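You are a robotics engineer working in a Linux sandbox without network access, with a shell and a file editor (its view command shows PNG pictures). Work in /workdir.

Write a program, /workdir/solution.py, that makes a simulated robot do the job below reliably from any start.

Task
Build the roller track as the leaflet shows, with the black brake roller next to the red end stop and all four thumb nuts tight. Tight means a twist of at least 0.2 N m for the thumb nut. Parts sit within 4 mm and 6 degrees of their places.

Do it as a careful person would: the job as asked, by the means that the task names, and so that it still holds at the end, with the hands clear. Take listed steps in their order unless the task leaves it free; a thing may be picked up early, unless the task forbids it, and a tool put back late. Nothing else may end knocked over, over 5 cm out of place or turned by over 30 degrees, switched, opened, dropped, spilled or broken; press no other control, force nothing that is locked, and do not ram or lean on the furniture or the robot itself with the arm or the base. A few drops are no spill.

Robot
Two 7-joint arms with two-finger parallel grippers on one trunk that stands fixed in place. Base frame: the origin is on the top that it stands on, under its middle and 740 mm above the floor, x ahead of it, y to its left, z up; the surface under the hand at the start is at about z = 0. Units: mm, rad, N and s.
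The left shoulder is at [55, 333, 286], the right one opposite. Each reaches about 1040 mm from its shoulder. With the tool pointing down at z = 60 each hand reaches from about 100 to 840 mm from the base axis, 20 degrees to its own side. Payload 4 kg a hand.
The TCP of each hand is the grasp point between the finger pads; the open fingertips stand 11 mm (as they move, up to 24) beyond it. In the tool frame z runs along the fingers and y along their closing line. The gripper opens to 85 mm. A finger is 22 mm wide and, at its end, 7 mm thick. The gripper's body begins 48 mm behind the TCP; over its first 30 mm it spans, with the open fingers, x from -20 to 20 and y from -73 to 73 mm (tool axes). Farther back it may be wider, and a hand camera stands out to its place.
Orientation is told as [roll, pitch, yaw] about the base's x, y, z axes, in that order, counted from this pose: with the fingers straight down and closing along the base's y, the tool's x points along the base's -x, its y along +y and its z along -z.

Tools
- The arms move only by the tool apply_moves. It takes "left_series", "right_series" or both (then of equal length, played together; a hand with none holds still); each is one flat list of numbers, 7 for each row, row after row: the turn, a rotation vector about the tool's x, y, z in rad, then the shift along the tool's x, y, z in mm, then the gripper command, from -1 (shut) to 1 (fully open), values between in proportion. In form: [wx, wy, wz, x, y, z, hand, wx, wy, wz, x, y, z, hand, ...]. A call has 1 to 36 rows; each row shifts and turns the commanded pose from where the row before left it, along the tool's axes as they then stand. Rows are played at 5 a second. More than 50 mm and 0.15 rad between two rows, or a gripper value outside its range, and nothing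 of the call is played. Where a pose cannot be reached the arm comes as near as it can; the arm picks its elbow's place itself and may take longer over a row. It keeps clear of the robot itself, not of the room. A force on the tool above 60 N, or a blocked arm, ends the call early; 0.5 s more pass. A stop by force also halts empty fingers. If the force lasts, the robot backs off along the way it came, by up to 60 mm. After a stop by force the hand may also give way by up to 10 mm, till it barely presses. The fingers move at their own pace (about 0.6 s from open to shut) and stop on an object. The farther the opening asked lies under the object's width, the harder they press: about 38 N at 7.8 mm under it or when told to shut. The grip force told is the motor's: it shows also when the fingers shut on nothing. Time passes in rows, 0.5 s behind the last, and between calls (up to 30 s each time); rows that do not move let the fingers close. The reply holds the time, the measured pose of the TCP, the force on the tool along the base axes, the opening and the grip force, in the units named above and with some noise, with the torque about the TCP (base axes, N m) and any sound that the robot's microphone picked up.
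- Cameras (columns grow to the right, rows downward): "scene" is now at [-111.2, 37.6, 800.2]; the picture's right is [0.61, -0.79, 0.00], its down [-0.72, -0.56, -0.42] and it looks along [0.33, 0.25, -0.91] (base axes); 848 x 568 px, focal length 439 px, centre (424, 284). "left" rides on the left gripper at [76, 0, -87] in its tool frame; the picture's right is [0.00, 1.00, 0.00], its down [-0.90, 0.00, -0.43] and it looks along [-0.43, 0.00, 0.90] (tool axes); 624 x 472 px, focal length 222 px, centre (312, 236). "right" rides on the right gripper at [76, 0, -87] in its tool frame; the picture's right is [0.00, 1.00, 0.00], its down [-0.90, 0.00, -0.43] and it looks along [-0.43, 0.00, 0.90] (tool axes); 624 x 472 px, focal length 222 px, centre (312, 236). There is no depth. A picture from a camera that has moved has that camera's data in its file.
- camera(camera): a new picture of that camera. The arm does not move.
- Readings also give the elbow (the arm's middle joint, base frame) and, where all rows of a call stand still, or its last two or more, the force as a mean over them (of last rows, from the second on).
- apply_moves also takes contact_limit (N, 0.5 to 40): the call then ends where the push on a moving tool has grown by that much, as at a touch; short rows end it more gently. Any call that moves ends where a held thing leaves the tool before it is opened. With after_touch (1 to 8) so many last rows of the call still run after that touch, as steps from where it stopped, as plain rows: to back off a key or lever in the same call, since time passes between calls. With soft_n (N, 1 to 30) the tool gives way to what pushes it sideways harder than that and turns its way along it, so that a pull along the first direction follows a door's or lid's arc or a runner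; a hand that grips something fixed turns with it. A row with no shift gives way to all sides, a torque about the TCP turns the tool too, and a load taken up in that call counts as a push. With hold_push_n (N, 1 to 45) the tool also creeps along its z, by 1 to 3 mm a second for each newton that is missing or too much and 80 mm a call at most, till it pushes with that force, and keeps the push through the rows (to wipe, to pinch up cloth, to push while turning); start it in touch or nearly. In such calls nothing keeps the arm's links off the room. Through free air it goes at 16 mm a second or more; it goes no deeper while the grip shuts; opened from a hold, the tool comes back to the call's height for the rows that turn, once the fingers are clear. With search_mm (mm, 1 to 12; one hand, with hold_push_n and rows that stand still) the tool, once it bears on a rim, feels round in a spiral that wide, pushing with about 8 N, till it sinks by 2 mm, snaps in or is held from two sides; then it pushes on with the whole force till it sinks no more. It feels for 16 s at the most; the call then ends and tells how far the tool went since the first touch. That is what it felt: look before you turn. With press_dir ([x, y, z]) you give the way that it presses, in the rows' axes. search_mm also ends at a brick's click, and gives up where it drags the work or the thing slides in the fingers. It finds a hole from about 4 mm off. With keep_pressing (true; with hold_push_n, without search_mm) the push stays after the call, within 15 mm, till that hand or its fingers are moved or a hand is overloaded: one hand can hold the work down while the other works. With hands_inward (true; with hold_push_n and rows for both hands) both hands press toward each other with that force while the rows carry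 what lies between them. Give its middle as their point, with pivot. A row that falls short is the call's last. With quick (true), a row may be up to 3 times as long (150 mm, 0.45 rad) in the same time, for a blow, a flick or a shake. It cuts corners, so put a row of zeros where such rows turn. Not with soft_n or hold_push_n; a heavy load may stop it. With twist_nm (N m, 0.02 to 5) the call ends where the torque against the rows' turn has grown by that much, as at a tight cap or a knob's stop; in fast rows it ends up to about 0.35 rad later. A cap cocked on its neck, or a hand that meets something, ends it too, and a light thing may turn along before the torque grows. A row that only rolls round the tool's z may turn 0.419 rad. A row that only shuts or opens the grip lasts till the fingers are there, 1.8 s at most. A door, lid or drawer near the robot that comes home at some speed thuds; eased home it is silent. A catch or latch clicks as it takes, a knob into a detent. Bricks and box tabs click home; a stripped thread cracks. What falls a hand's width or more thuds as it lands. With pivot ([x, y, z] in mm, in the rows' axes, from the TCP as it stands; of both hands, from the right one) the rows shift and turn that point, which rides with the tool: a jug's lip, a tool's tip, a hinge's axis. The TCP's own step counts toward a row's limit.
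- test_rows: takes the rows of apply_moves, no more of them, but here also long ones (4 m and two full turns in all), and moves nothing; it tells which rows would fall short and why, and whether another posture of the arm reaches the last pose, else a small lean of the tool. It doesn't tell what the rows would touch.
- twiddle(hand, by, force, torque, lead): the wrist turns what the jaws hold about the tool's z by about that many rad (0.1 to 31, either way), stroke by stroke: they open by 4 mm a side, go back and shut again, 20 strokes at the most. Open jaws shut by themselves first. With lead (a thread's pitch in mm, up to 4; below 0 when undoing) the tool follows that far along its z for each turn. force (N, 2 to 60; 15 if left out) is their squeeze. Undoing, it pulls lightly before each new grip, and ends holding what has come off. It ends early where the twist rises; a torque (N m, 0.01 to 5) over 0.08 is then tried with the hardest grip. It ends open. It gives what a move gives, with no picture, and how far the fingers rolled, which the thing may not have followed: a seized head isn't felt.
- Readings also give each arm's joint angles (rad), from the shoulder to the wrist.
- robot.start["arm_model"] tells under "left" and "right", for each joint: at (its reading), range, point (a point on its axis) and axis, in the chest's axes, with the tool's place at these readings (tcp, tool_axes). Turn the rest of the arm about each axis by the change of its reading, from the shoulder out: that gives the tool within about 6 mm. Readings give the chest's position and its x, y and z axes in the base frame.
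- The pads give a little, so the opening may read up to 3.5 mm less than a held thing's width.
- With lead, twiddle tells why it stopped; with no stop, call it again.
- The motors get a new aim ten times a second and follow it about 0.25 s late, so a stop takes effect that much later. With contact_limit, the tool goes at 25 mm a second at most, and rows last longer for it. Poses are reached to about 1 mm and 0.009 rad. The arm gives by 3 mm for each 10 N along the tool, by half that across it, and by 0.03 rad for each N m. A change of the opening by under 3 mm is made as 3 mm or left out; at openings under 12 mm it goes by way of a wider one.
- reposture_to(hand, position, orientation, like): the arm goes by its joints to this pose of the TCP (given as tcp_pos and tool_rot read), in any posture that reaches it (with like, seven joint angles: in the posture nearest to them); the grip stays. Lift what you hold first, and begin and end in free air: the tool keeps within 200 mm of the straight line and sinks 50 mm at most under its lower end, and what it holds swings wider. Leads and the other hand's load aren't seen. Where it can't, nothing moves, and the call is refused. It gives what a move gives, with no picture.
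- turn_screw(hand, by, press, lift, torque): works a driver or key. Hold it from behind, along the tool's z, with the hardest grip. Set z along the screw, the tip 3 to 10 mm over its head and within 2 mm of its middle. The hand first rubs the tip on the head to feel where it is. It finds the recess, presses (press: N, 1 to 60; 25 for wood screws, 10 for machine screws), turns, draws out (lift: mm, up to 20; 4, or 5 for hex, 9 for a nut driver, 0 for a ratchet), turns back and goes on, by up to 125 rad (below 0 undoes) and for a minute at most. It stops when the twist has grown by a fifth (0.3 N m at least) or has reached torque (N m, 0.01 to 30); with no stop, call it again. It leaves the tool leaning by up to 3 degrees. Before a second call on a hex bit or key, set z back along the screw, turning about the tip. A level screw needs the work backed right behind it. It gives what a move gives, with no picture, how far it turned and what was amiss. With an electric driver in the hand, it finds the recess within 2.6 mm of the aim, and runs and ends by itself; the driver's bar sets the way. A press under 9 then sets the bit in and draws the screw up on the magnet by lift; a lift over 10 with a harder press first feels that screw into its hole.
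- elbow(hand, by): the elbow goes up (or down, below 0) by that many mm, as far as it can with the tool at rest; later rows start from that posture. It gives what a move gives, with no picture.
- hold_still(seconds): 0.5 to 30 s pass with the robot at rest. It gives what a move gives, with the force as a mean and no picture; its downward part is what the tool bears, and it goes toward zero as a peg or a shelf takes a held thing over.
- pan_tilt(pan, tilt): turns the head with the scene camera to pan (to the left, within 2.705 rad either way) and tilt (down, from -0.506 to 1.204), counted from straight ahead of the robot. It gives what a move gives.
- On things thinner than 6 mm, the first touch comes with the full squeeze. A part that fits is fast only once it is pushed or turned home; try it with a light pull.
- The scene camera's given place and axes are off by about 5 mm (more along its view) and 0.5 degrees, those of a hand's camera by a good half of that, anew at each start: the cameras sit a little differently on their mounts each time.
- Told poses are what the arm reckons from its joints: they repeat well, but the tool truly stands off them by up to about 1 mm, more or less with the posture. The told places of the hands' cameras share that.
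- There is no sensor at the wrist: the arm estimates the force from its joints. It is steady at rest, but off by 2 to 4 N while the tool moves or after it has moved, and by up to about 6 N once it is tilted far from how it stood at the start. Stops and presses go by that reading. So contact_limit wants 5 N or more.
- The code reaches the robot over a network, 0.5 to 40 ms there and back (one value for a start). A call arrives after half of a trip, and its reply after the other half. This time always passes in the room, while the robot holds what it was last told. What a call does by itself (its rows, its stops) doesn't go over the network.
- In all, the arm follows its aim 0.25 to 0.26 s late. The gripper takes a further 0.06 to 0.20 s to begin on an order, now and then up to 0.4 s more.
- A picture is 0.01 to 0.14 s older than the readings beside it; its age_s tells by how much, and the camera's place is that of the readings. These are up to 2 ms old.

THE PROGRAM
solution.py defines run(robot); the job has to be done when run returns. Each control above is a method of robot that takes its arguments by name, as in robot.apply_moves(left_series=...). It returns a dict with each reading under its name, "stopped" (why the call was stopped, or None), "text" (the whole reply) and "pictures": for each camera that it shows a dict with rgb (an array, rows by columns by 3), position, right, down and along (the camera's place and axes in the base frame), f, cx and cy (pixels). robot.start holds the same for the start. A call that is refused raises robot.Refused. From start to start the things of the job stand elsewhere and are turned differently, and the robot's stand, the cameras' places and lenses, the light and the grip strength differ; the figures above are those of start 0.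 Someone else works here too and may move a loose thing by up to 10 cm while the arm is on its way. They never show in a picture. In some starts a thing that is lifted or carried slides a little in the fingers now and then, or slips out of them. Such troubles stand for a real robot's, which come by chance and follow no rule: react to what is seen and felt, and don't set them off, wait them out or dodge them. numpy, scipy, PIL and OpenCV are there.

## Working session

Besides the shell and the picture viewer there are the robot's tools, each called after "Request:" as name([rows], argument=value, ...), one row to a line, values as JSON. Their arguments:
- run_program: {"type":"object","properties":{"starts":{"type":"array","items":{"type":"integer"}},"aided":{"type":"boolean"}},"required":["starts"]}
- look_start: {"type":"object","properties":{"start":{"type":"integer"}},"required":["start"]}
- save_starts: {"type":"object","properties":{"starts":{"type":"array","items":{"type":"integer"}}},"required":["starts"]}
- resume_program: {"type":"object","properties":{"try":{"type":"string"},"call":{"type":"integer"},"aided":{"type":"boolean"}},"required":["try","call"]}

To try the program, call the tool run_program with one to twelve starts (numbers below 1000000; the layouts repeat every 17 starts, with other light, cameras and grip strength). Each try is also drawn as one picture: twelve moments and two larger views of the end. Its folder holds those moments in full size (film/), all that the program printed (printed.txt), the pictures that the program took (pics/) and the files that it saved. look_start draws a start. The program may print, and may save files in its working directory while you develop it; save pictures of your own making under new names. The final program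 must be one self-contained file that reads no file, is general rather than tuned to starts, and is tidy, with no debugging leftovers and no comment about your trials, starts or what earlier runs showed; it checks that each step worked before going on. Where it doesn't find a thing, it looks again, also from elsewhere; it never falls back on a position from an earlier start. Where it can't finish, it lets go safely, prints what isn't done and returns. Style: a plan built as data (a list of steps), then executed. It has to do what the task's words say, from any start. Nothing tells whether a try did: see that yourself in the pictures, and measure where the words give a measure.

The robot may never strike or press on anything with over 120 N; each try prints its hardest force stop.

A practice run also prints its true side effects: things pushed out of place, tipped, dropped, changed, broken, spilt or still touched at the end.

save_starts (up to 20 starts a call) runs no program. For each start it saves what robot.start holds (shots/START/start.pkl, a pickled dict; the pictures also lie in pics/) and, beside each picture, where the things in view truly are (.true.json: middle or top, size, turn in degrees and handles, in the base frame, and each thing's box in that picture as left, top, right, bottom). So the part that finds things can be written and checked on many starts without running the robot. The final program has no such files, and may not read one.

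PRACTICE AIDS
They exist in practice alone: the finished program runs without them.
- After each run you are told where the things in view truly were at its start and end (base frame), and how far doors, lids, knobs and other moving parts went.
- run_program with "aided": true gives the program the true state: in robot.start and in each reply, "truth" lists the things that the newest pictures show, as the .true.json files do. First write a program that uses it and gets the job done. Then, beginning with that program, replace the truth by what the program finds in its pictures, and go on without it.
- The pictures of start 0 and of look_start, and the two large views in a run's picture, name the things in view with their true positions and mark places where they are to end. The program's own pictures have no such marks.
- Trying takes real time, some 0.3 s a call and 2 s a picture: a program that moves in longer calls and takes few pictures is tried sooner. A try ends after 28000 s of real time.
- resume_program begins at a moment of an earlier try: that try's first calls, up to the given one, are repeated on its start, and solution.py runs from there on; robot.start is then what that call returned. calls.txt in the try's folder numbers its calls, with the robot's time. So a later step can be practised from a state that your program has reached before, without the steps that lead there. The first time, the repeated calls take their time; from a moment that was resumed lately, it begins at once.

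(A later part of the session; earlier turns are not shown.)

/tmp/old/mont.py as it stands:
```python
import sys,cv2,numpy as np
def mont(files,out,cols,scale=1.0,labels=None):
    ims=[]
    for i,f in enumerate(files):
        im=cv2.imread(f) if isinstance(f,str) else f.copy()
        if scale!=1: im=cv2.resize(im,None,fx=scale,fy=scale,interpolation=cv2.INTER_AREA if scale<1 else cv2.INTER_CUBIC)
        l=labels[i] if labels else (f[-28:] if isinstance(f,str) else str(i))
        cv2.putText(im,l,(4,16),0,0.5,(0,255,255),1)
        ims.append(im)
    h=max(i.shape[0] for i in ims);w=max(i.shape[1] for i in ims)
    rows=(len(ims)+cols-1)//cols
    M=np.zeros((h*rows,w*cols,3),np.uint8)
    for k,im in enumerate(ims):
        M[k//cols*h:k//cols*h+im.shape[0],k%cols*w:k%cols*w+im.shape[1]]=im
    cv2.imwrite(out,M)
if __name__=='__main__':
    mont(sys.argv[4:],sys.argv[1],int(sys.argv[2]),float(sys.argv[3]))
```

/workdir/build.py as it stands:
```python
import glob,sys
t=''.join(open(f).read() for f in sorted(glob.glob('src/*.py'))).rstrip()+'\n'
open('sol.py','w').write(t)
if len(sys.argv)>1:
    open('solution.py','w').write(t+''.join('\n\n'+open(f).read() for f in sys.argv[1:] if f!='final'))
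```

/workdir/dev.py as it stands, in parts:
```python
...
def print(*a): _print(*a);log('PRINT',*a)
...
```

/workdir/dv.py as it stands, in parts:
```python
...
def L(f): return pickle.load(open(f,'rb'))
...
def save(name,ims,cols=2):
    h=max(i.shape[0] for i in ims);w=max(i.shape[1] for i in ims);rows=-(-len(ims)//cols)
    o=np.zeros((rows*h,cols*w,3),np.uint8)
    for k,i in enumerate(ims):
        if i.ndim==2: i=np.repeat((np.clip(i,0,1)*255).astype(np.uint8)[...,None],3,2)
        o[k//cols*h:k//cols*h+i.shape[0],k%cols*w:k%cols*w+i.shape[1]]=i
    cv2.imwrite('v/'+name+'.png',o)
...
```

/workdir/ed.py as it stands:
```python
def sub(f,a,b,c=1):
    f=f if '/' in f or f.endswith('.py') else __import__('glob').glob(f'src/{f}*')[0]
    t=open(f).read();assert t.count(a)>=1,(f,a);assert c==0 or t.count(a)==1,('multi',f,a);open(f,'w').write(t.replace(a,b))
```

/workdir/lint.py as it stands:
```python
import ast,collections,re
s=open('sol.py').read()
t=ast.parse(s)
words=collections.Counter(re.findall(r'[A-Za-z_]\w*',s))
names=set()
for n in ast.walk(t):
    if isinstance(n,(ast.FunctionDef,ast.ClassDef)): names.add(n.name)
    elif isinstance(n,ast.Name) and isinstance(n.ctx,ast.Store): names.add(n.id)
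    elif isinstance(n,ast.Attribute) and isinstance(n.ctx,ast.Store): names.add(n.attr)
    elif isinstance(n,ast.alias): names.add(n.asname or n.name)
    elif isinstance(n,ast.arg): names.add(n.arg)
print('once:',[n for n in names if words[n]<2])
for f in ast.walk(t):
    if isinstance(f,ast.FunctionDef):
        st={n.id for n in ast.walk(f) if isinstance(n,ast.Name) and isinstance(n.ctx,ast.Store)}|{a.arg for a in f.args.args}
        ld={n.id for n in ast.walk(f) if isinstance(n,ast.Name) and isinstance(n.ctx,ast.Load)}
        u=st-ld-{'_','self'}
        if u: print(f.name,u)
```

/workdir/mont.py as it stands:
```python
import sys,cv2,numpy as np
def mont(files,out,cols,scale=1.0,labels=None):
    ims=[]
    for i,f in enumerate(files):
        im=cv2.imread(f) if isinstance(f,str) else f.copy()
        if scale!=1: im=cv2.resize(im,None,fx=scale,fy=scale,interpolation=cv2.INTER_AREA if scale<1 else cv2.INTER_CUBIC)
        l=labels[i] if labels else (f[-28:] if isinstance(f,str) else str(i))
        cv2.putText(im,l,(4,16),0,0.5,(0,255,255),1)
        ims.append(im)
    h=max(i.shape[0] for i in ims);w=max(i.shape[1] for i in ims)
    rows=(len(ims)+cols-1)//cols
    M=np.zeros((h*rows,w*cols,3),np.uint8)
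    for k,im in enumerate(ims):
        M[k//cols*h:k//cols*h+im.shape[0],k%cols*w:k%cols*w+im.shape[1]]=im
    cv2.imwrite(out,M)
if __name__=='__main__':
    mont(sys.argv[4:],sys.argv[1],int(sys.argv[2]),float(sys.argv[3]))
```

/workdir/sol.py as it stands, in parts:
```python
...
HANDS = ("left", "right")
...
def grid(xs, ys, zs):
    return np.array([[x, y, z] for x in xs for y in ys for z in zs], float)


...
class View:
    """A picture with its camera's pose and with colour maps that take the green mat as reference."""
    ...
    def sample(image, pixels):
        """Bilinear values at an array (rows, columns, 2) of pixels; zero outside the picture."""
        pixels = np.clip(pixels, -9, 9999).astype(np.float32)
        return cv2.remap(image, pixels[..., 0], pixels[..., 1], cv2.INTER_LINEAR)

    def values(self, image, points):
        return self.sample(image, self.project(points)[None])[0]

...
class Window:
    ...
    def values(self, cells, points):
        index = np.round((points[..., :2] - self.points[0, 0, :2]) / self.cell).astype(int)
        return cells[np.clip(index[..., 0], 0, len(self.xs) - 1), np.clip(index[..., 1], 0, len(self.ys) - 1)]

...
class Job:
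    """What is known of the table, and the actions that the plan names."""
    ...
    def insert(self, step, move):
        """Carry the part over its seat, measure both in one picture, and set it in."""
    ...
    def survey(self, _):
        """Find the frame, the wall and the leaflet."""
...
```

```bash
cd /workdir && head -40 t9.py; cat src/20_view.py
```

```text
from dv import *
import re,sys
# true turn of each nut between its fitting and the end of its tightening
for run in sorted(glob.glob(f'runs/{int(sys.argv[1]):03d}_*')):
    P={int(f[-8:-4]):f for f in glob.glob(run+'/c[0-9]*.pkl')};out=[]
    calls=[L(run+f'/s{k:02d}.pkl')['call'] for k in range(10,19)];F=L(run+'/s10.pkl')['frame']
    lines=open(run+'/log.txt').read()
    for i in range(4):
        a,b=calls[2*i+1],calls[2*i+2];ys=[]
        for n in sorted(P):
            if a<=n<=b:
                x=[x for x in L(P[n])['truth'] if x['name']=='thumb nut' and np.hypot(*(apply(inverse(F),x['centre'])[:2]-STUDS[i]))<4]
                if x: ys.append((x[0]['yaw'],x[0]['centre'][2]))
        out.append('z%.0f->%.0f turn %.2f'%(ys[0][1],ys[-1][1],36+np.radians((ys[0][0]-ys[-1][0]-np.degrees(36))%360)))
    print(run[5:],' | '.join(out))
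# ---------------------------------------------------------------- pictures

HUES = {"blue": (-1, 0, 1), "not_blue": (1, 0, -1), "yellow": (1, 0, -1), "red": (1, -1, 0)}


def ramp(value, low, high):
    return np.clip((value - low) / (high - low), 0, 1)


class View:
    """A picture with its camera's pose and with colour maps that take the green mat as reference."""

    def __init__(self, picture, tcp=None, width=None, mount=MOUNT):
        """A hand's picture comes with the TCP's position, the opening and the camera's true mount."""
        axes = Rotation.from_matrix(np.stack([picture[name] for name in ("right", "down", "along")], 1))
        self.camera, self.tool, self.width = pose(picture["position"], axes.as_matrix()), None, width
        if tcp is not None:
            self.tool = pose(tcp, axes.as_matrix() @ MOUNT[:3, :3].T)
            self.camera = self.tool @ mount
        self.focal = picture["f"]
        self.centre = np.array([picture["cx"], picture["cy"]]) - 0.5
        self.rgb = np.asarray(picture["rgb"])
        self.shape = self.rgb.shape[:2]
        self.beside = []      # any picture from beside it that adds depth
        self.found = {}       # part: where it lies in this picture
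        self.outdated = []    # places that a later picture has shown

    @property
    def sights(self):
        return [self] + self.beside

    def project(self, points, camera=None):
        local = apply(inverse(self.camera if camera is None else camera), points)
        return self.centre + self.focal * local[..., :2] / np.maximum(local[..., 2:], 1e-3)

    def on_level(self, pixels, z):
        plane = (np.asarray(pixels, float) - self.centre) / self.focal
        ray = np.concatenate([plane, np.ones_like(plane[..., :1])], -1) @ self.camera[:3, :3].T
        return self.camera[:3, 3] + ray * (z - self.camera[2, 3]) / np.minimum(ray[..., 2:], -1e-3)

    @staticmethod
    def sample(image, pixels):
        """Bilinear values at an array (rows, columns, 2) of pixels; zero outside the picture."""
        pixels = np.clip(pixels, -9, 9999).astype(np.float32)
        return cv2.remap(image, pixels[..., 0], pixels[..., 1], cv2.INTER_LINEAR)

    def values(self, image, points):
        return self.sample(image, self.project(points)[None])[0]

    @cached_property
    def smooth(self):
        return cv2.GaussianBlur(self.rgb.astype(np.float32), (0, 0), 0.7)

    @cached_property
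    def tones(self):
        """Logarithmic redness, blueness and brightness; all three are zero on the mat."""
        log = np.log(self.smooth + 4)
        tones = np.stack([log[..., 0] - log[..., 1], log[..., 2] - log[..., 1], log[..., 1]], -1)
        few = tones[::3, ::3].reshape(-1, 3)
        mat = np.array([-0.29, -0.12, 4.7])
        for spread in ([0.13, 0.13, 1.0], [0.06, 0.06, 0.8], [0.05, 0.05, 0.7]):
            near = (np.abs(few - mat) < spread).all(1)
            if near.sum() > 200:
                mat = np.median(few[near], 0)
        return np.moveaxis(tones - mat.astype(np.float32), -1, 0)

    @cached_property
    def free(self):
        """One where the gripper does not hide the scene."""
        free = np.ones(self.shape, np.float32)
        if self.tool is not None:
            for solid in gripper_solids(self.width):
                hull = cv2.convexHull(self.project(apply(self.tool, solid)).astype(np.float32))
                cv2.fillConvexPoly(free, np.round(hull).astype(np.int32), 0)
        return free

    @cached_property
    def mat(self):
        red, blue, light = self.tones
        return ramp(np.hypot(red, blue), 0.19, 0.11) * ramp(light, -1.6, -1.2)

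    @cached_property
    def neutral(self):
        red, blue, _ = self.tones
        return ramp(np.hypot(red - 0.24, blue - 0.16), 0.21, 0.12)

    @cached_property
    def metal(self):
        return self.neutral * ramp(self.tones[2], -0.7, -0.4)

    @cached_property
    def black(self):
        return self.neutral * ramp(self.tones[2], -0.15, -0.5)

    @cached_property
    def yellow(self):
        red, blue, _ = self.tones
        return ramp(blue, -0.2, -0.5) * ramp(red, 0.85, 0.65) * ramp(red, 0.1, 0.25)

    @cached_property
    def red(self):
        return ramp(self.tones[0], 0.6, 0.9)

    @cached_property
    def blue(self):
        return ramp(self.tones[1], 0.33, 0.5) * ramp(self.tones[0], 0.3, 0.15)

    @cached_property
    def nut(self):
        return self.neutral * ramp(self.tones[2], 0.5, 0.1)

    @cached_property
    def dark(self):
        """All of a nut: its shaded faces take on the mat's hue."""
        return np.maximum(self.black, ramp(self.tones[2], -0.85, -1.15) * (1 - self.red) * (1 - self.blue))

    @cached_property
    def brass(self):
        """Small spots only: wood has much the same hue."""
        red, blue, light = self.tones
        brass = ramp(blue - 0.3 * ramp(light, 0.3, 0.7), 0.02, -0.2) * ramp(red, 0.15, 0.3)
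        return brass * (cv2.dilate(cv2.erode(brass, np.ones((23, 23))), np.ones((27, 27))) < 0.4)

    @cached_property
    def core(self):
        """The brass core of a nut, which glare can turn white."""
        return np.maximum(self.brass, ramp(self.tones[2], 0.15, 0.35))

    def colour(self, name):
        return 1 - getattr(self, name[4:]) if name.startswith("not_") else getattr(self, name)

    @staticmethod
    def contrast(name, inside, outside):
        """Strength of an edge of that colour. Strong colours go by hue alone, which shadows don't mislead."""
        if name not in HUES:
            return np.linalg.norm(inside - outside, axis=-1)
        return np.maximum((inside - outside) @ HUES[name], 0)
```

```bash
cd /workdir && grep -h '^1[45] ' /tmp/su1.txt /tmp/su2.txt; cat /tmp/m1.txt /tmp/m2.txt | grep 'gap 4 '; sed -n 1,140p src/30_search.py
```

```text
14 2003 spin 0.82 0.64 frame [ 304. -152.] -0.80 leaf [452.   8.] 0.77 wall 606 calr98/96/100/96 call100/96/96/100 gap 99 rep 0 1s
15 2004 spin 0.80 0.45 frame [ 304. -156.] -0.80 leaf [444.  12.] 0.77 wall 608 calr98/96/100/96 call100/96/96/100 gap 99 rep 0 1s
14 2020 spin 0.76 0.38 frame [ 304. -160.] -0.77 leaf [456.  -4.] 0.80 wall 596 calr100/98/100/96 call99/98/96/100 gap 97 rep 0 2s
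15 2021 spin 0.77 0.61 frame [ 308. -160.] -0.77 leaf [448.   8.] 0.80 wall 601 calr100/98/100/96 call100/98/96/100 gap 99 rep 0 2s
14 2037 spin 0.70 0.47 frame [ 304. -156.] -0.80 leaf [460.  -4.] 0.80 wall 606 calr98/96/100/96 call100/96/96/100 gap 50 rep 0 1s
15 2038 spin 0.79 0.34 frame [ 308. -160.] -0.77 leaf [452.   8.] 0.80 wall 600 calr100/98/100/96 call100/98/96/100 gap 99 rep 0 2s
14 2054 spin 0.61 0.42 frame [ 308. -152.] -0.80 leaf [460.   4.] 0.77 wall 610 calr98/96/100/96 call100/96/98/100 gap 36 rep 0 1s
15 2055 spin 0.72 0.60 frame [ 308. -156.] -0.80 leaf [448.  12.] 0.77 wall 608 calr98/96/100/96 call100/96/96/100 gap 99 rep 0 1s
14 2071 spin 0.74 0.61 frame [ 304. -160.] -0.77 leaf [456.  -4.] 0.80 wall 598 calr100/98/100/96 call100/98/96/100 gap 99 rep 0 1s
15 2072 spin 0.78 0.62 frame [ 300. -152.] -0.80 leaf [440.  12.] 0.77 wall 596 calr98/96/100/96 call100/96/96/100 gap 98 rep 0 1s
14 2088 spin 0.76 0.64 frame [ 308. -156.] -0.80 leaf [456.   0.] 0.77 wall 612 calr98/96/100/96 call100/96/96/100 gap 99 rep 0 1s
15 2089 spin 0.76 0.43 frame [ 308. -160.] -0.77 leaf [452.   4.] 0.80 wall 599 calr100/98/100/96 call100/98/96/100 gap 99 rep 0 1s
14 2105 spin 0.79 0.37 frame [ 304. -160.] -0.77 leaf [452.  -4.] 0.77 wall 594 calr100/98/100/96 call99/98/96/100 gap 95 rep 0 1s
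15 2106 spin 0.75 0.34 frame [ 320. -180.] -0.77 leaf [448.   4.] 0.80 wall 1197 calr100/96/98/96 call100/98/96/100 gap 29 rep 0 1s
14 2122 spin 0.75 0.45 frame [ 304. -156.] -0.80 leaf [452.   4.] 0.77 wall 606 calr98/96/100/96 call100/96/96/100 gap 99 rep 0 1s
15 2123 spin 0.76 0.47 frame [ 304. -156.] -0.77 leaf [448.   8.] 0.80 wall 599 calr100/98/100/96 call100/98/96/100 gap 99 rep 0 1s
14 2139 spin 0.72 0.36 frame [ 304. -160.] -0.77 leaf [456.  -4.] 0.80 wall 596 calr100/98/100/96 call99/98/96/100 gap 97 rep 0 1s
2096 [] ler[59 34 29] top[15  6  5] ail[35 22 18] nut[66 20 12] | rows 708 gap 4 top 116 high 356 3s
# ---------------------------------------------------------------- coarse search in plan

class Window:
    """A rectangle of the table, cut into cells; rows are x and columns y."""

    def __init__(self, x, y, half_x, half_y, cell=4.0):
        self.cell = cell
        self.xs, self.ys = np.arange(x - half_x, x + half_x, cell), np.arange(y - half_y, y + half_y, cell)
        self.points = grid(self.xs, self.ys, [0]).reshape(len(self.xs), len(self.ys), 3)

    def show(self, view, image, z):
        """The image as seen from above on the level z."""
        return view.sample(image * view.free, view.project(self.points + UP * z))

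    def values(self, cells, points):
        index = np.round((points[..., :2] - self.points[0, 0, :2]) / self.cell).astype(int)
        return cells[np.clip(index[..., 0], 0, len(self.xs) - 1), np.clip(index[..., 1], 0, len(self.ys) - 1)]

    def inside(self, placed, half_x, half_y):
        local = np.abs(apply(inverse(placed), self.points))
        return (local[..., 0] < half_x) & (local[..., 1] < half_y)

    def pale(self, views, z):
        """One where the views show something pale, minus one where they show the mat."""
        seen = sum(self.show(view, np.ones(view.shape, np.float32), z) for view in views)
        return sum(self.show(view, view.metal - view.mat, z) for view in views) / np.maximum(seen, 1)

    def best_places(self, cells, pattern, yaws, count=1, spacing=30.0, allowed=True):
        """Slide and turn a pattern, a list of (points, weight), over a map. Returns (score, pose) pairs."""
        reach = int(max(np.hypot(*points[:, :2].T).max() for points, _ in pattern) / self.cell) + 2
        best = np.full(cells.shape, -9.0, np.float32)
        best_yaw = np.zeros_like(best)
        for yaw in yaws:
            kernel = np.zeros((2 * reach + 1,) * 2, np.float32)
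            for points, weight in pattern:
                index = np.round(apply(flat_pose(0, 0, 0, yaw), points)[:, :2] / self.cell).astype(int) + reach
                np.add.at(kernel, tuple(index.T), weight / len(points))
            score = cv2.filter2D(cells, -1, kernel, borderType=cv2.BORDER_CONSTANT)
            best_yaw[score > best] = yaw
            best = np.maximum(best, score)
        best, places = np.where(allowed, best, -9), []
        for _ in range(count):
            i, j = np.unravel_index(best.argmax(), best.shape)
            places.append((float(best[i, j]), flat_pose(self.xs[i], self.ys[j], 0, float(best_yaw[i, j]))))
            best[self.inside(places[-1][1], *np.broadcast_to(spacing, 2))] = -9
        return places


TABLE = Window(350, 100, 550, 1000)


def search_frame(views):
    along = np.arange(-165, 166, 3)
    bars = grid(along, (-75, -69, -63, 63, 69, 75), [0])
    beside = np.vstack([grid(along, (-96, -90, 90, 96), [0]), grid(along[14:-14], (-44, -38, 38, 44), [0]),
                        grid((-190, -184, 184, 190), np.arange(-78, 79, 3), [0])])
    pattern = [(bars, 0.5), (beside, -0.5)]
    return TABLE.best_places(TABLE.pale(views, BAR_TOP), pattern, np.radians(np.arange(0, 180, 2)))[0]


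def search_leaflet(views, window, allowed, frame, back):
    """The score and the pose of the middle of the leaflet's lower edge. back: bearing of the wall."""
    along = np.arange(-205, 206, 4)
    pattern = [(grid((4, 10, 16, 30), along, [0]), 0.4), (grid((-16, -10, -4), along, [0]), -0.4),
               (grid((4, 10), (-202, -196, -190, 190, 196, 202), [0]), 0.1),
               (grid((0, 6), (-232, -226, -220, 220, 226, 232), [0]), -0.1)]
    pale = window.pale(views, 0) * ~window.inside(frame, 180, 88)
    return window.best_places(pale, pattern, back + np.radians(np.arange(-30, 31, 2)), allowed=allowed)[0]


def search_nuts(view):
    """Likely places of nuts as (score, pose): they show as a brass spot within a grey ring."""
    _, _, stats, centres = cv2.connectedComponentsWithStats((view.brass * view.free > 0.4).astype(np.uint8))
    tops = view.on_level(centres[1:][stats[1:, cv2.CC_STAT_AREA] >= 4], 2 * NUT.half[2])
    grey = view.nut * view.free
    places = [(view.values(grey, top + rod(10.5, 0, 0, 2)).mean(), flat_pose(*top[:2], NUT.half[2])) for top in tops]
    return sorted(places, key=lambda place: -place[0])[:8]


def search_fallen_nuts(view, level):
    """Likely places of nuts in any position as (score, pose): dark patches of the right size, by the mat."""
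    places = []
    brush = cv2.getStructuringElement(cv2.MORPH_ELLIPSE, [int(7 * view.focal / view.camera[2, 3]) | 1] * 2)
    for core, dark in product((view.brass, 0), (view.dark, view.black, view.black * (view.tones[2] < -0.8))):
        patches = (np.maximum(dark, core) * view.free > 0.5).astype(np.uint8)
        _, _, stats, centres = cv2.connectedComponentsWithStats(cv2.morphologyEx(patches, cv2.MORPH_OPEN, brush))
        middles = view.on_level(centres[1:], level)
        scale = view.focal / apply(inverse(view.camera), middles)[:, 2]
        areas, spans = stats[1:, cv2.CC_STAT_AREA] / scale ** 2, stats[1:, 2:4].max(1) / scale
        for middle in middles[(areas > 250) & (areas < 1100) & (spans < 48)]:
            if all(apart(pose(middle), place) > 8 for _, place in places):
                ring = middle + rod(25, 0, 0, 2)
                places.append((view.values(view.mat + 0.5 * view.metal, ring).mean(), pose(middle)))
    return places


def search_part(view, part, window, allowed):
    """Likely places of a long part as (score, pose), the best first. allowed: the cells where it may lie."""
    level = part.levels[0]
    colour = window.show(view, view.colour(part.colour), level)
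    cells = np.where(allowed, colour / np.maximum(colour + window.show(view, view.mat, level), 0.8), 0)
    length, width, _ = part.half
    along, across = np.arange(-length + 4, length - 3, 2.0), np.linspace(-0.6, 0.6, 5) * width
    ends = np.outer((-1, 1), length + np.array([14, 19])).ravel()
    sides = np.outer((-1, 1), width + np.array([6] if part in ROLLERS else [13, 17])).ravel()
    pattern = [(grid(along, across, [0]), 1.0), (grid(ends, across, [0]), -0.4), (grid(along, sides, [0]), -0.6)]
    yaws = np.arange(0, np.pi, min(0.1, 6 / length))
    places = window.best_places(cells.astype(np.float32), pattern, yaws, 8, (1.6 * length, width + 10))
    return [(score, raised(place, level)) for score, place in places]
```

```bash
cd /workdir && cat > t46.py <<'E'
from dv import *
class R:
    def __init__(s,n): s.start=L(f'shots/{n}/start.pkl')
n=int(sys.argv[1]) if len(sys.argv:=__import__('sys').argv)>1 else 2106
E
cat > t46.py <<'E'
from dv import *
import sys
class R:
    def __init__(s,n): s.start=L(f'shots/{n}/start.pkl')
for n in map(int,sys.argv[1:]):
    J=Job(R(n));J.survey(None)
    ims=[]
    for v in J.views:
        t=v.tones;log=np.log(v.smooth+4);ref=np.array([(log[...,0]-log[...,1]-t[0]).mean(),(log[...,2]-log[...,1]-t[1]).mean(),(log[...,1]-t[2]).mean()])
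        print(n,v.shape,ref,(v.mat*v.free).mean())
        ims+=[cv2.resize(np.ascontiguousarray(v.rgb[...,::-1]),(624,440)),cv2.resize(v.mat*v.free,(624,440))]
    save('a',ims[::2]+ims[1::2],3)
E
python3 t46.py 2089 2123 2106
```

```text
2089 (568, 848) [-0.27 -0.17  4.81] 0.23792885
2089 (472, 624) [-0.27 -0.17  4.89] 0.468293
2089 (472, 624) [-0.26 -0.18  4.9 ] 0.35658035
2123 (568, 848) [-0.34 -0.06  4.65] 0.25294903
2123 (472, 624) [-0.33 -0.08  4.65] 0.44039536
2123 (472, 624) [-0.34 -0.08  4.61] 0.35209948
2106 (568, 848) [-0.21 -0.26  4.65] 0.56893927
2106 (472, 624) [-0.31 -0.13  4.79] 0.44229522
2106 (472, 624) [-0.29 -0.16  4.78] 0.34867176
```

View /workdir/v/a.png

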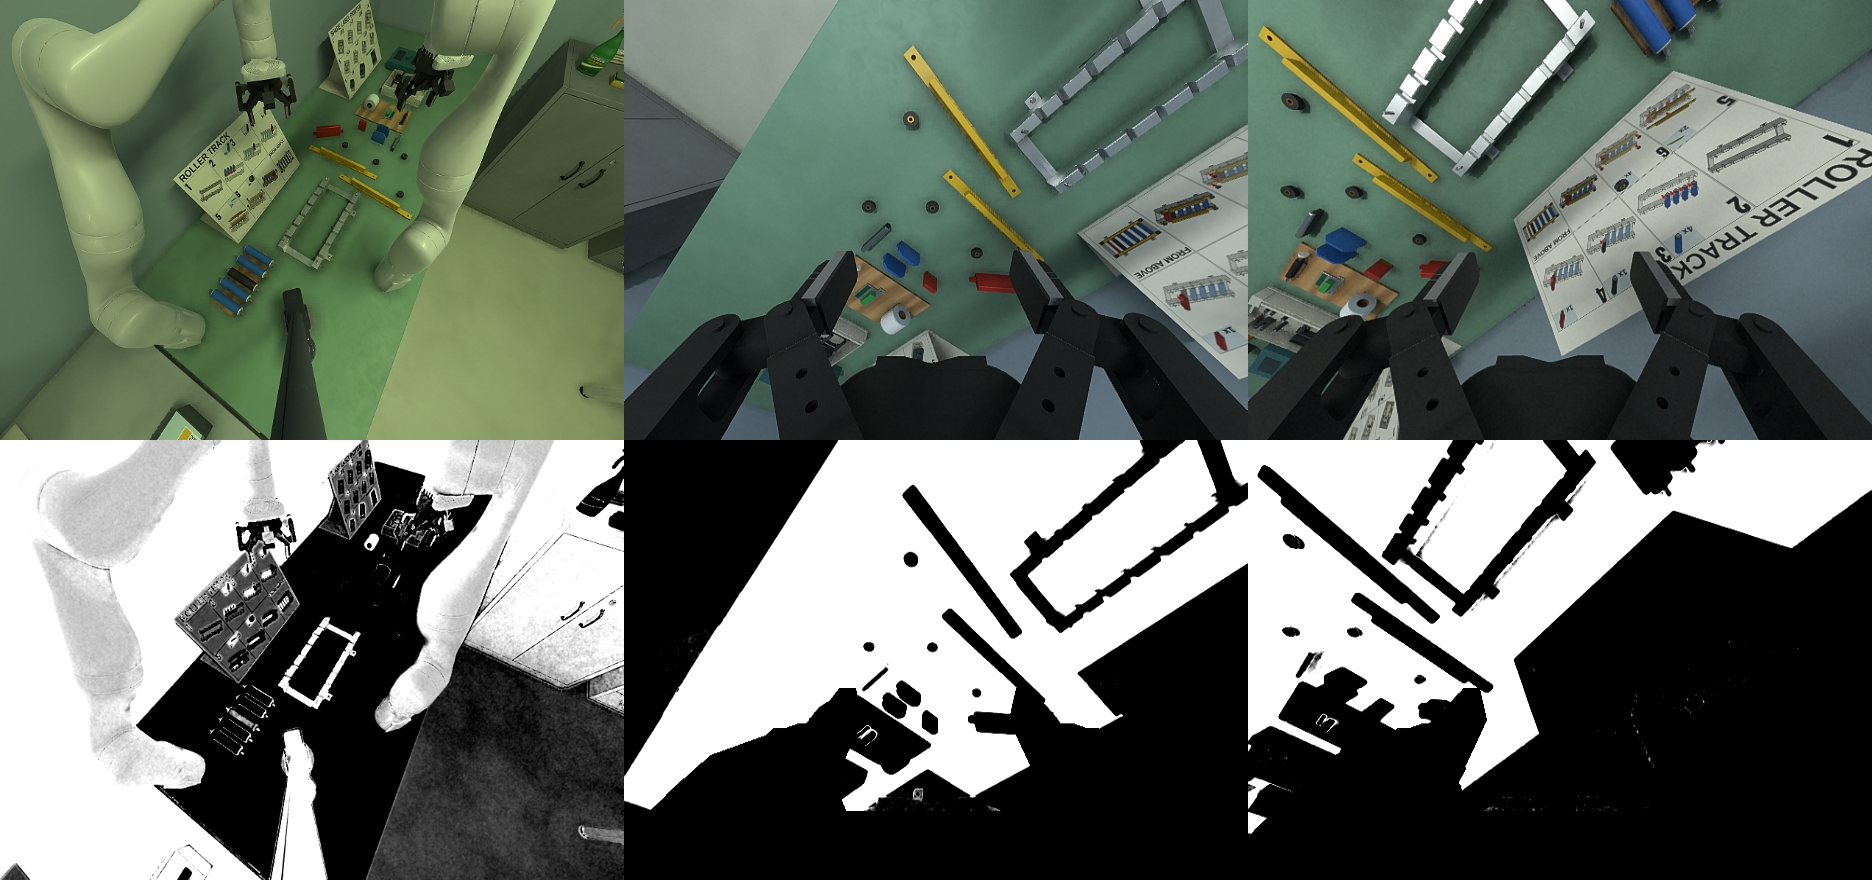

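```bash
cd /workdir && cat > t47.py <<'E'
from dv import *
out=[]
pts=grid(np.arange(60,460,6.),np.arange(-600,601,6.),[0])
for n in sorted(map(int,os.listdir('shots'))):
    s=L(f'shots/{n}/start.pkl')
    for h in ('scene','left','right'):
        v=View(s['pictures'][h]) if h=='scene' else View(s['pictures'][h],s[h+'_tcp_pos'],85)
        log=np.log(v.smooth+4);T=np.stack([log[...,0]-log[...,1],log[...,2]-log[...,1],log[...,1]],-1)
        t=v.tones;ref=np.array([(T[...,k]-t[k]).mean() for k in range(3)])
        ok=v.values(v.free,pts)>.99;x=v.values(T,pts)[ok]
        m=np.median(x,0)
        for sp in(.2,.1,.06,.05): m=np.median(x[(np.abs(x-m)[:,:2]<sp).all(1)],0)
        sh=(np.abs(x-m)[:,:2]<.06).all(1).mean()
        out.append((n,h,ref,m,ok.sum(),sh))
pickle.dump(out,open('casts.pkl','wb'))
for h in ('scene','left','right'):
    o=[x for x in out if x[1]==h];m=np.array([x[3] for x in o]);print(h,'pct',*[np.percentile(m[:,k],[0,1,5,50,95,99,100]) for k in range(3)],'min share',np.sort([x[5] for x in o])[:4],'min n',min(x[4] for x in o))
for x in out:
    if np.abs(x[2]-x[3])[:2].max()>.04 or np.abs(x[3][:2]-[-.29,-.12]).max()>.11: print(*x)
E
python3 t47.py
```

```text
scene pct [-0.42 -0.38 -0.36 -0.29 -0.23 -0.19 -0.18] [-0.5  -0.21 -0.18 -0.12 -0.05 -0.03 -0.03] [4.26 4.38 4.42 4.59 4.79 4.86 4.91] min share [0.47 0.48 0.48 0.49] min n 9202
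left pct [-0.39 -0.36 -0.35 -0.29 -0.23 -0.21 -0.02] [-0.21 -0.19 -0.18 -0.12 -0.05 -0.03  0.02] [4.35 4.48 4.59 4.76 4.99 5.13 5.19] min share [0.27 0.46 0.46 0.47] min n 2138
right pct [-0.37 -0.36 -0.34 -0.29 -0.21 -0.17 -0.16] [-0.21 -0.19 -0.18 -0.11 -0.05 -0.03  0.  ] [4.16 4.46 4.54 4.74 4.94 5.07 5.13] min share [0.53 0.54 0.55 0.55] min n 2293
112 scene [-0.41 -0.05  4.81] [-0.41 -0.05  4.75] 13467 0.5836489195811985
112 left [-0.34  0.02  4.93] [-0.34  0.02  4.92] 3084 0.7311932555123216
140 right [-0.18 -0.19  4.73] [-0.17 -0.19  4.74] 6811 0.6037292614887682
156 right [-0.38 -0.    4.47] [-0.37  0.    4.51] 7677 0.5793929920541878
2041 scene [-0.42 -0.03  4.64] [-0.42 -0.03  4.57] 13467 0.582089552238806
2054 left [-0.28 -0.12  4.6 ] [-0.03 -0.03  5.19] 3263 0.4578608642353662
2062 left [-0.27 -0.16  4.9 ] [-0.02 -0.06  5.17] 2138 0.27408793264733394
2079 right [-0.17 -0.21  4.5 ] [-0.17 -0.21  4.48] 10182 0.5798467884502062
2095 right [-0.17 -0.17  4.57] [-0.16 -0.17  4.59] 9159 0.6227754121628999
2102 right [-0.17 -0.16  4.89] [-0.17 -0.16  4.92] 9598 0.6631589914565534
2106 scene [-0.21 -0.26  4.65] [-0.36 -0.5   4.63] 13467 0.5266206282022722
2138 scene [-0.18 -0.2   4.76] [-0.18 -0.2   4.69] 13467 0.6217420360882157
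```

```bash
cd /workdir && cat > t48.py <<'E'
from dv import *
import random,sys
def refine(few,mat):
    for spread in ([0.13, 0.13, 1.0], [0.06, 0.06, 0.8], [0.05, 0.05, 0.7]):
        near = (np.abs(few - mat) < spread).all(1)
        if near.sum() > 200: mat = np.median(few[near], 0)
    return mat
def both(rgb):
    log=np.log(cv2.GaussianBlur(rgb.astype(np.float32),(0,0),.7)+4)
    few=np.stack([log[...,0]-log[...,1],log[...,2]-log[...,1],log[...,1]],-1)[::3,::3].reshape(-1,3)
    old=refine(few,np.array([-.29,-.12,4.7]))
    lit=few[few[:,2]>3.8]
    g=(lit[:,:2]+[.29,.12]).max(1)
    st=np.median(lit[g<np.percentile(g,20)],0)
    new=refine(few,np.array([*st[:2],4.7]))
    return old,new,(np.abs(lit-old)[:,:2]<.08).all(1).mean()
fs=sorted(glob.glob('shots/*/pics/*.png'))
rs=sorted(glob.glob('runs/*/pics/*.png'));random.seed(0);print(len(fs),len(rs))
fs+=random.sample(rs,6000)
bad=[];sh=[];dd=[]
for f in fs:
    o,n,s=both(cv2.imread(f)[...,::-1]);sh.append(s);dd.append(np.abs(o-n))
    if np.abs(o-n)[:2].max()>.02 or abs(o[2]-n[2])>.08 or s<.12: bad.append(f);print(f,o,n,round(s,2))
print('share pct',np.percentile(sh,[0,.1,1,5,50]),'diff',np.percentile(dd,[50,99,99.9],axis=0).round(3).tolist())
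E
time python3 t48.py | tail -40
```

```text
654 8221
shots/2106/pics/000_scene.png [-0.21 -0.26  4.65] [-0.35 -0.5   4.7 ] 0.33
share pct [0.16 0.19 0.22 0.31 0.61] diff [[0.0, 0.0, 0.0], [0.0, 0.0, 0.001], [0.0, 0.0, 0.003]]
real	3m11.121s
user	2m33.332s
sys	0m19.768s
```

```bash
cd /workdir && cat > /tmp/e3.py <<'E'
import sys; sys.path.insert(0,'/workdir')
from ed import sub
sub('20','''        mat = np.array([-0.29, -0.12, 4.7])
''','''        lit = few[few[:, 2] > min(3.8, np.median(few[:, 2]))]
        ungreen = (lit[:, :2] - MAT_HUE).max(1)    # under any colour cast, the mat is the greenest large area
        mat = np.append(np.median(lit[ungreen <= np.percentile(ungreen, 20), :2], 0), 4.7)
''')
sub('20','''HUES = {''','''MAT_HUE = (-0.29, -0.12)
HUES = {''')
sub('20','lit = few[few[:, 2] > min(','lit = few[few[:, 2] >= min(')
E
python3 /tmp/e3.py && python3 build.py && python3 t42.py 2106 2089 && cat > t49.py <<'E'
from dv import *
import random
random.seed(1)
def ref(v):
    log=np.log(v.smooth+4);t=v.tones
    return np.array([(log[...,0]-log[...,1]-t[0]).mean(),(log[...,2]-log[...,1]-t[1]).mean(),(log[...,1]-t[2]).mean()])
fs=random.sample(sorted(glob.glob('runs/06[5-8]*/pics/*.png')),60)+random.sample(sorted(glob.glob('shots/*/pics/*.png')),30)
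res=defaultdict(list)
for f in fs:
    c=json.load(open(f[:-4]+'.json'));rgb=cv2.imread(f)[...,::-1];c['rgb']=rgb;v0=View(c);m0=v0.mat>.5
    for dr,db,dl in [(-.1,-.4,0),(-.4,-.1,0),(-.3,-.3,0),(.3,.3,0),(.3,-.3,0),(-.3,.3,0),(0,.35,0),(.35,0,0),(0,0,-.7),(0,0,.45)]:
        c['rgb']=np.clip(rgb*np.exp(np.array([dr,0,db])+dl),0,255).astype(np.uint8)
        m=View(c).mat>.5;res[dr,db,dl].append((m&m0).sum()/(m|m0).sum())
for k,v in res.items(): print(k,np.sort(v)[:4].round(2),np.median(v).round(2))
E
python3 t49.py; cat > t50.py <<'E'
from dv import *
out=[]
for n in sorted(map(int,os.listdir('shots'))):
    s=L(f'shots/{n}/start.pkl')
    for h in HANDS:
        v=View(s['pictures'][h],s[h+'_tcp_pos'],85);g=v.rgb[...,1].astype(np.float32)
        m=cv2.erode((v.mat*v.free>.9).astype(np.uint8),np.ones((9,9)))>0
        noise=np.std((g-cv2.GaussianBlur(g,(0,0),2))[m])/np.median(g[m])
        lg=np.log(g+4);a=cv2.GaussianBlur(lg,(0,0),.5);b=cv2.GaussianBlur(lg,(0,0),2)
        ga,gb=(np.hypot(*np.gradient(x)) for x in(a,b));e=gb>np.percentile(gb,98.5)
        sharp=np.percentile((ga/gb)[e],85)
        out.append((n,h,np.median(g[m]),noise,sharp))
for k,name in((2,'light'),(3,'noise'),(4,'sharp')):
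    o=sorted(out,key=lambda x:x[k]);print(name,'median',round(float(o[len(o)//2][k]),3))
    for x in o[:5]+o[-5:]: print('  ',x[0],x[0]%17,x[1],*np.round(x[2:],3))
E
python3 t50.py
```

```text
15 2106 spin 0.75 0.34 frame [ 308. -160.] -0.80 leaf [448.   8.] 0.77 wall 615 calr98/97/100/96 call100/96/96/100 gap 99 rep 0 1s
15 2089 spin 0.76 0.43 frame [ 308. -160.] -0.77 leaf [452.   4.] 0.80 wall 599 calr100/98/100/96 call100/98/96/100 gap 99 rep 0 1s
(-0.1, -0.4, 0) [0.99 0.99 0.99 0.99] 1.0
(-0.4, -0.1, 0) [0.98 0.99 0.99 0.99] 0.99
(-0.3, -0.3, 0) [0.99 0.99 0.99 0.99] 0.99
(0.3, 0.3, 0) [0.8  0.88 0.9  0.91] 0.97
(0.3, -0.3, 0) [0.89 0.91 0.91 0.93] 0.99
(-0.3, 0.3, 0) [0. 0. 0. 0.] 1.0
(0, 0.35, 0) [0.   0.   0.97 0.98] 0.99
(0.35, 0, 0) [0.79 0.81 0.88 0.9 ] 0.98
(0, 0, -0.7) [0.98 0.98 0.98 0.98] 0.99
(0, 0, 0.45) [0.5  0.83 0.86 0.93] 1.0
light median 115.0
   2028 5 right 62.0 0.019 2.812
   0 0 right 79.0 0.024 3.362
   2045 5 right 81.0 0.019 2.671
   2029 6 left 83.0 0.015 2.85
   156 3 right 85.0 0.016 3.131
   2076 2 left 173.0 0.016 2.37
   2052 12 left 176.0 0.007 3.003
   2129 4 left 180.0 0.006 2.182
   2120 12 left 186.0 0.007 2.698
   2010 4 left 221.0 0.005 2.586
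noise median 0.016
   2010 4 left 221.0 0.005 2.586
   140 4 left 153.0 0.006 2.637
   6 6 left 158.0 0.006 2.074
   2129 4 left 180.0 0.006 2.182
   2120 12 left 186.0 0.007 2.698
   2127 2 right 94.0 0.026 2.659
   2012 6 right 91.0 0.027 3.725
   2137 12 right 95.0 0.028 3.239
   2086 12 right 91.0 0.028 2.747
   2019 13 right 87.0 0.029 3.076
sharp median 2.687
   2104 13 right 106.0 0.01 1.928
   2051 11 right 107.0 0.013 1.937
   2107 16 right 112.0 0.017 1.961
   2118 10 left 102.0 0.016 1.987
   130 11 right 113.0 0.018 1.989
   138 2 right 102.0 0.024 3.87
   2090 16 right 103.0 0.017 3.92
   2046 6 right 95.0 0.018 4.068
   2055 15 left 102.0 0.023 4.098
   2016 10 left 129.0 0.021 4.115/workdir/t50.py:11: RuntimeWarning: divide by zero encountered in divide
  sharp=np.percentile((ga/gb)[e],85)
```

```bash
cd /workdir && python3 mont.py v/a.png 3 0.8 shots/2010/pics/000_left.png shots/2120/pics/000_left.png shots/2028/pics/000_right.png shots/2051/pics/000_right.png shots/2019/pics/000_right.png shots/2016/pics/000_left.png; python3 build.py final; python3 lint.py; awk 'length>120 {print FILENAME": "FNR": "$0}' solution.py; diff solution_final3.py solution.py
```

```text
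once: []
solution.py: 929:         """Whether the camera would show a held part's end. A rail's sides alone don't tell where along it the grip is."""
221c221
<             (165, 10, 16), (16, 56, 72), 12, 24, -4, offsets=(55, 78, 30))
---
>             (165, 10, 16), (16, 56, 72), 12, 24, -4, offsets=(55, 66, 78))
270a271
> MAT_HUE = (-0.29, -0.12)
328c329,331
<         mat = np.array([-0.29, -0.12, 4.7])
---
>         lit = few[few[:, 2] >= min(3.8, np.median(few[:, 2]))]
>         ungreen = (lit[:, :2] - MAT_HUE).max(1)    # under any colour cast, the mat is the greenest large area
>         mat = np.append(np.median(lit[ungreen <= np.percentile(ungreen, 20), :2], 0), 4.7)
766a770,772
> SPIN_MARGIN = 0.2    # rad that the hand's yaw keeps off the arm's bearing, where the wrist ends
> 
> 
921a928,931
>     def sees_end(self, part, grip, margin):
>         """Whether the camera would show a held part's end. A rail's sides alone don't tell where along it the grip is."""
>         return part is not RAIL or self.sees(grip[None], np.array([[-part.half[0] - margin, 0, -8]]))[0] > 0.5
> 
965c975
<                        (np.pi - 0.2 - np.abs(spin - np.pi)) / 0.6, (2.7 - np.abs(bearing)) / 0.3], 0)
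---
>                        (np.pi - SPIN_MARGIN - np.abs(spin - np.pi)) / 0.6, (2.7 - np.abs(bearing)) / 0.3], 0)
1214a1225
>         start[3] = np.clip(start[3], SPIN_MARGIN, 2 * np.pi - SPIN_MARGIN)    # a wrist near its end rolls back first
1462a1474,1475
>             if not arm.sees_end(part, grip, 10):
>                 continue
1624c1637
<         if apart(arm.tool @ arm.load[1], move.lying) > 15:
---
>         if apart(arm.tool @ arm.load[1], move.lying) > 15 or not arm.sees_end(part, inverse(arm.load[1]), 4):
1770a1784,1785
>             if arm.is_wound_up:
>                 self.park(arm)
```

View /workdir/v/a.png

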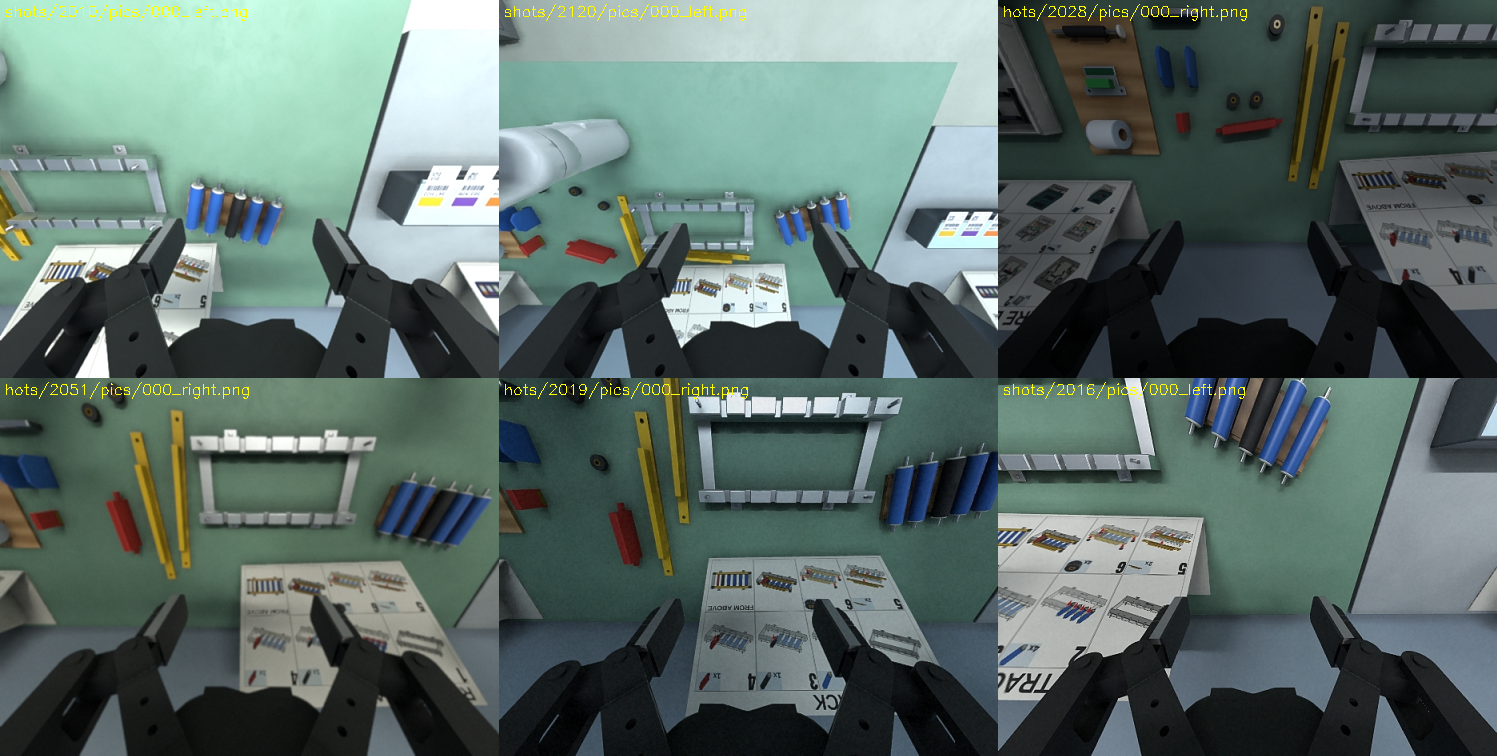

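```bash
cd /workdir && python3 - <<'E'
from ed import sub
sub('50','''"""Whether the camera would show a held part's end. A rail's sides alone don't tell where along it the grip is."""''','''"""Whether the camera would show a held part's end. A rail's sides don't tell where along it the grip is."""''')
E
python3 build.py final; python3 lint.py; awk 'length>120' solution.py; cp solution.py solution_final4.py; rm -rf src_final4; cp -r src src_final4
```

```text
once: []
```

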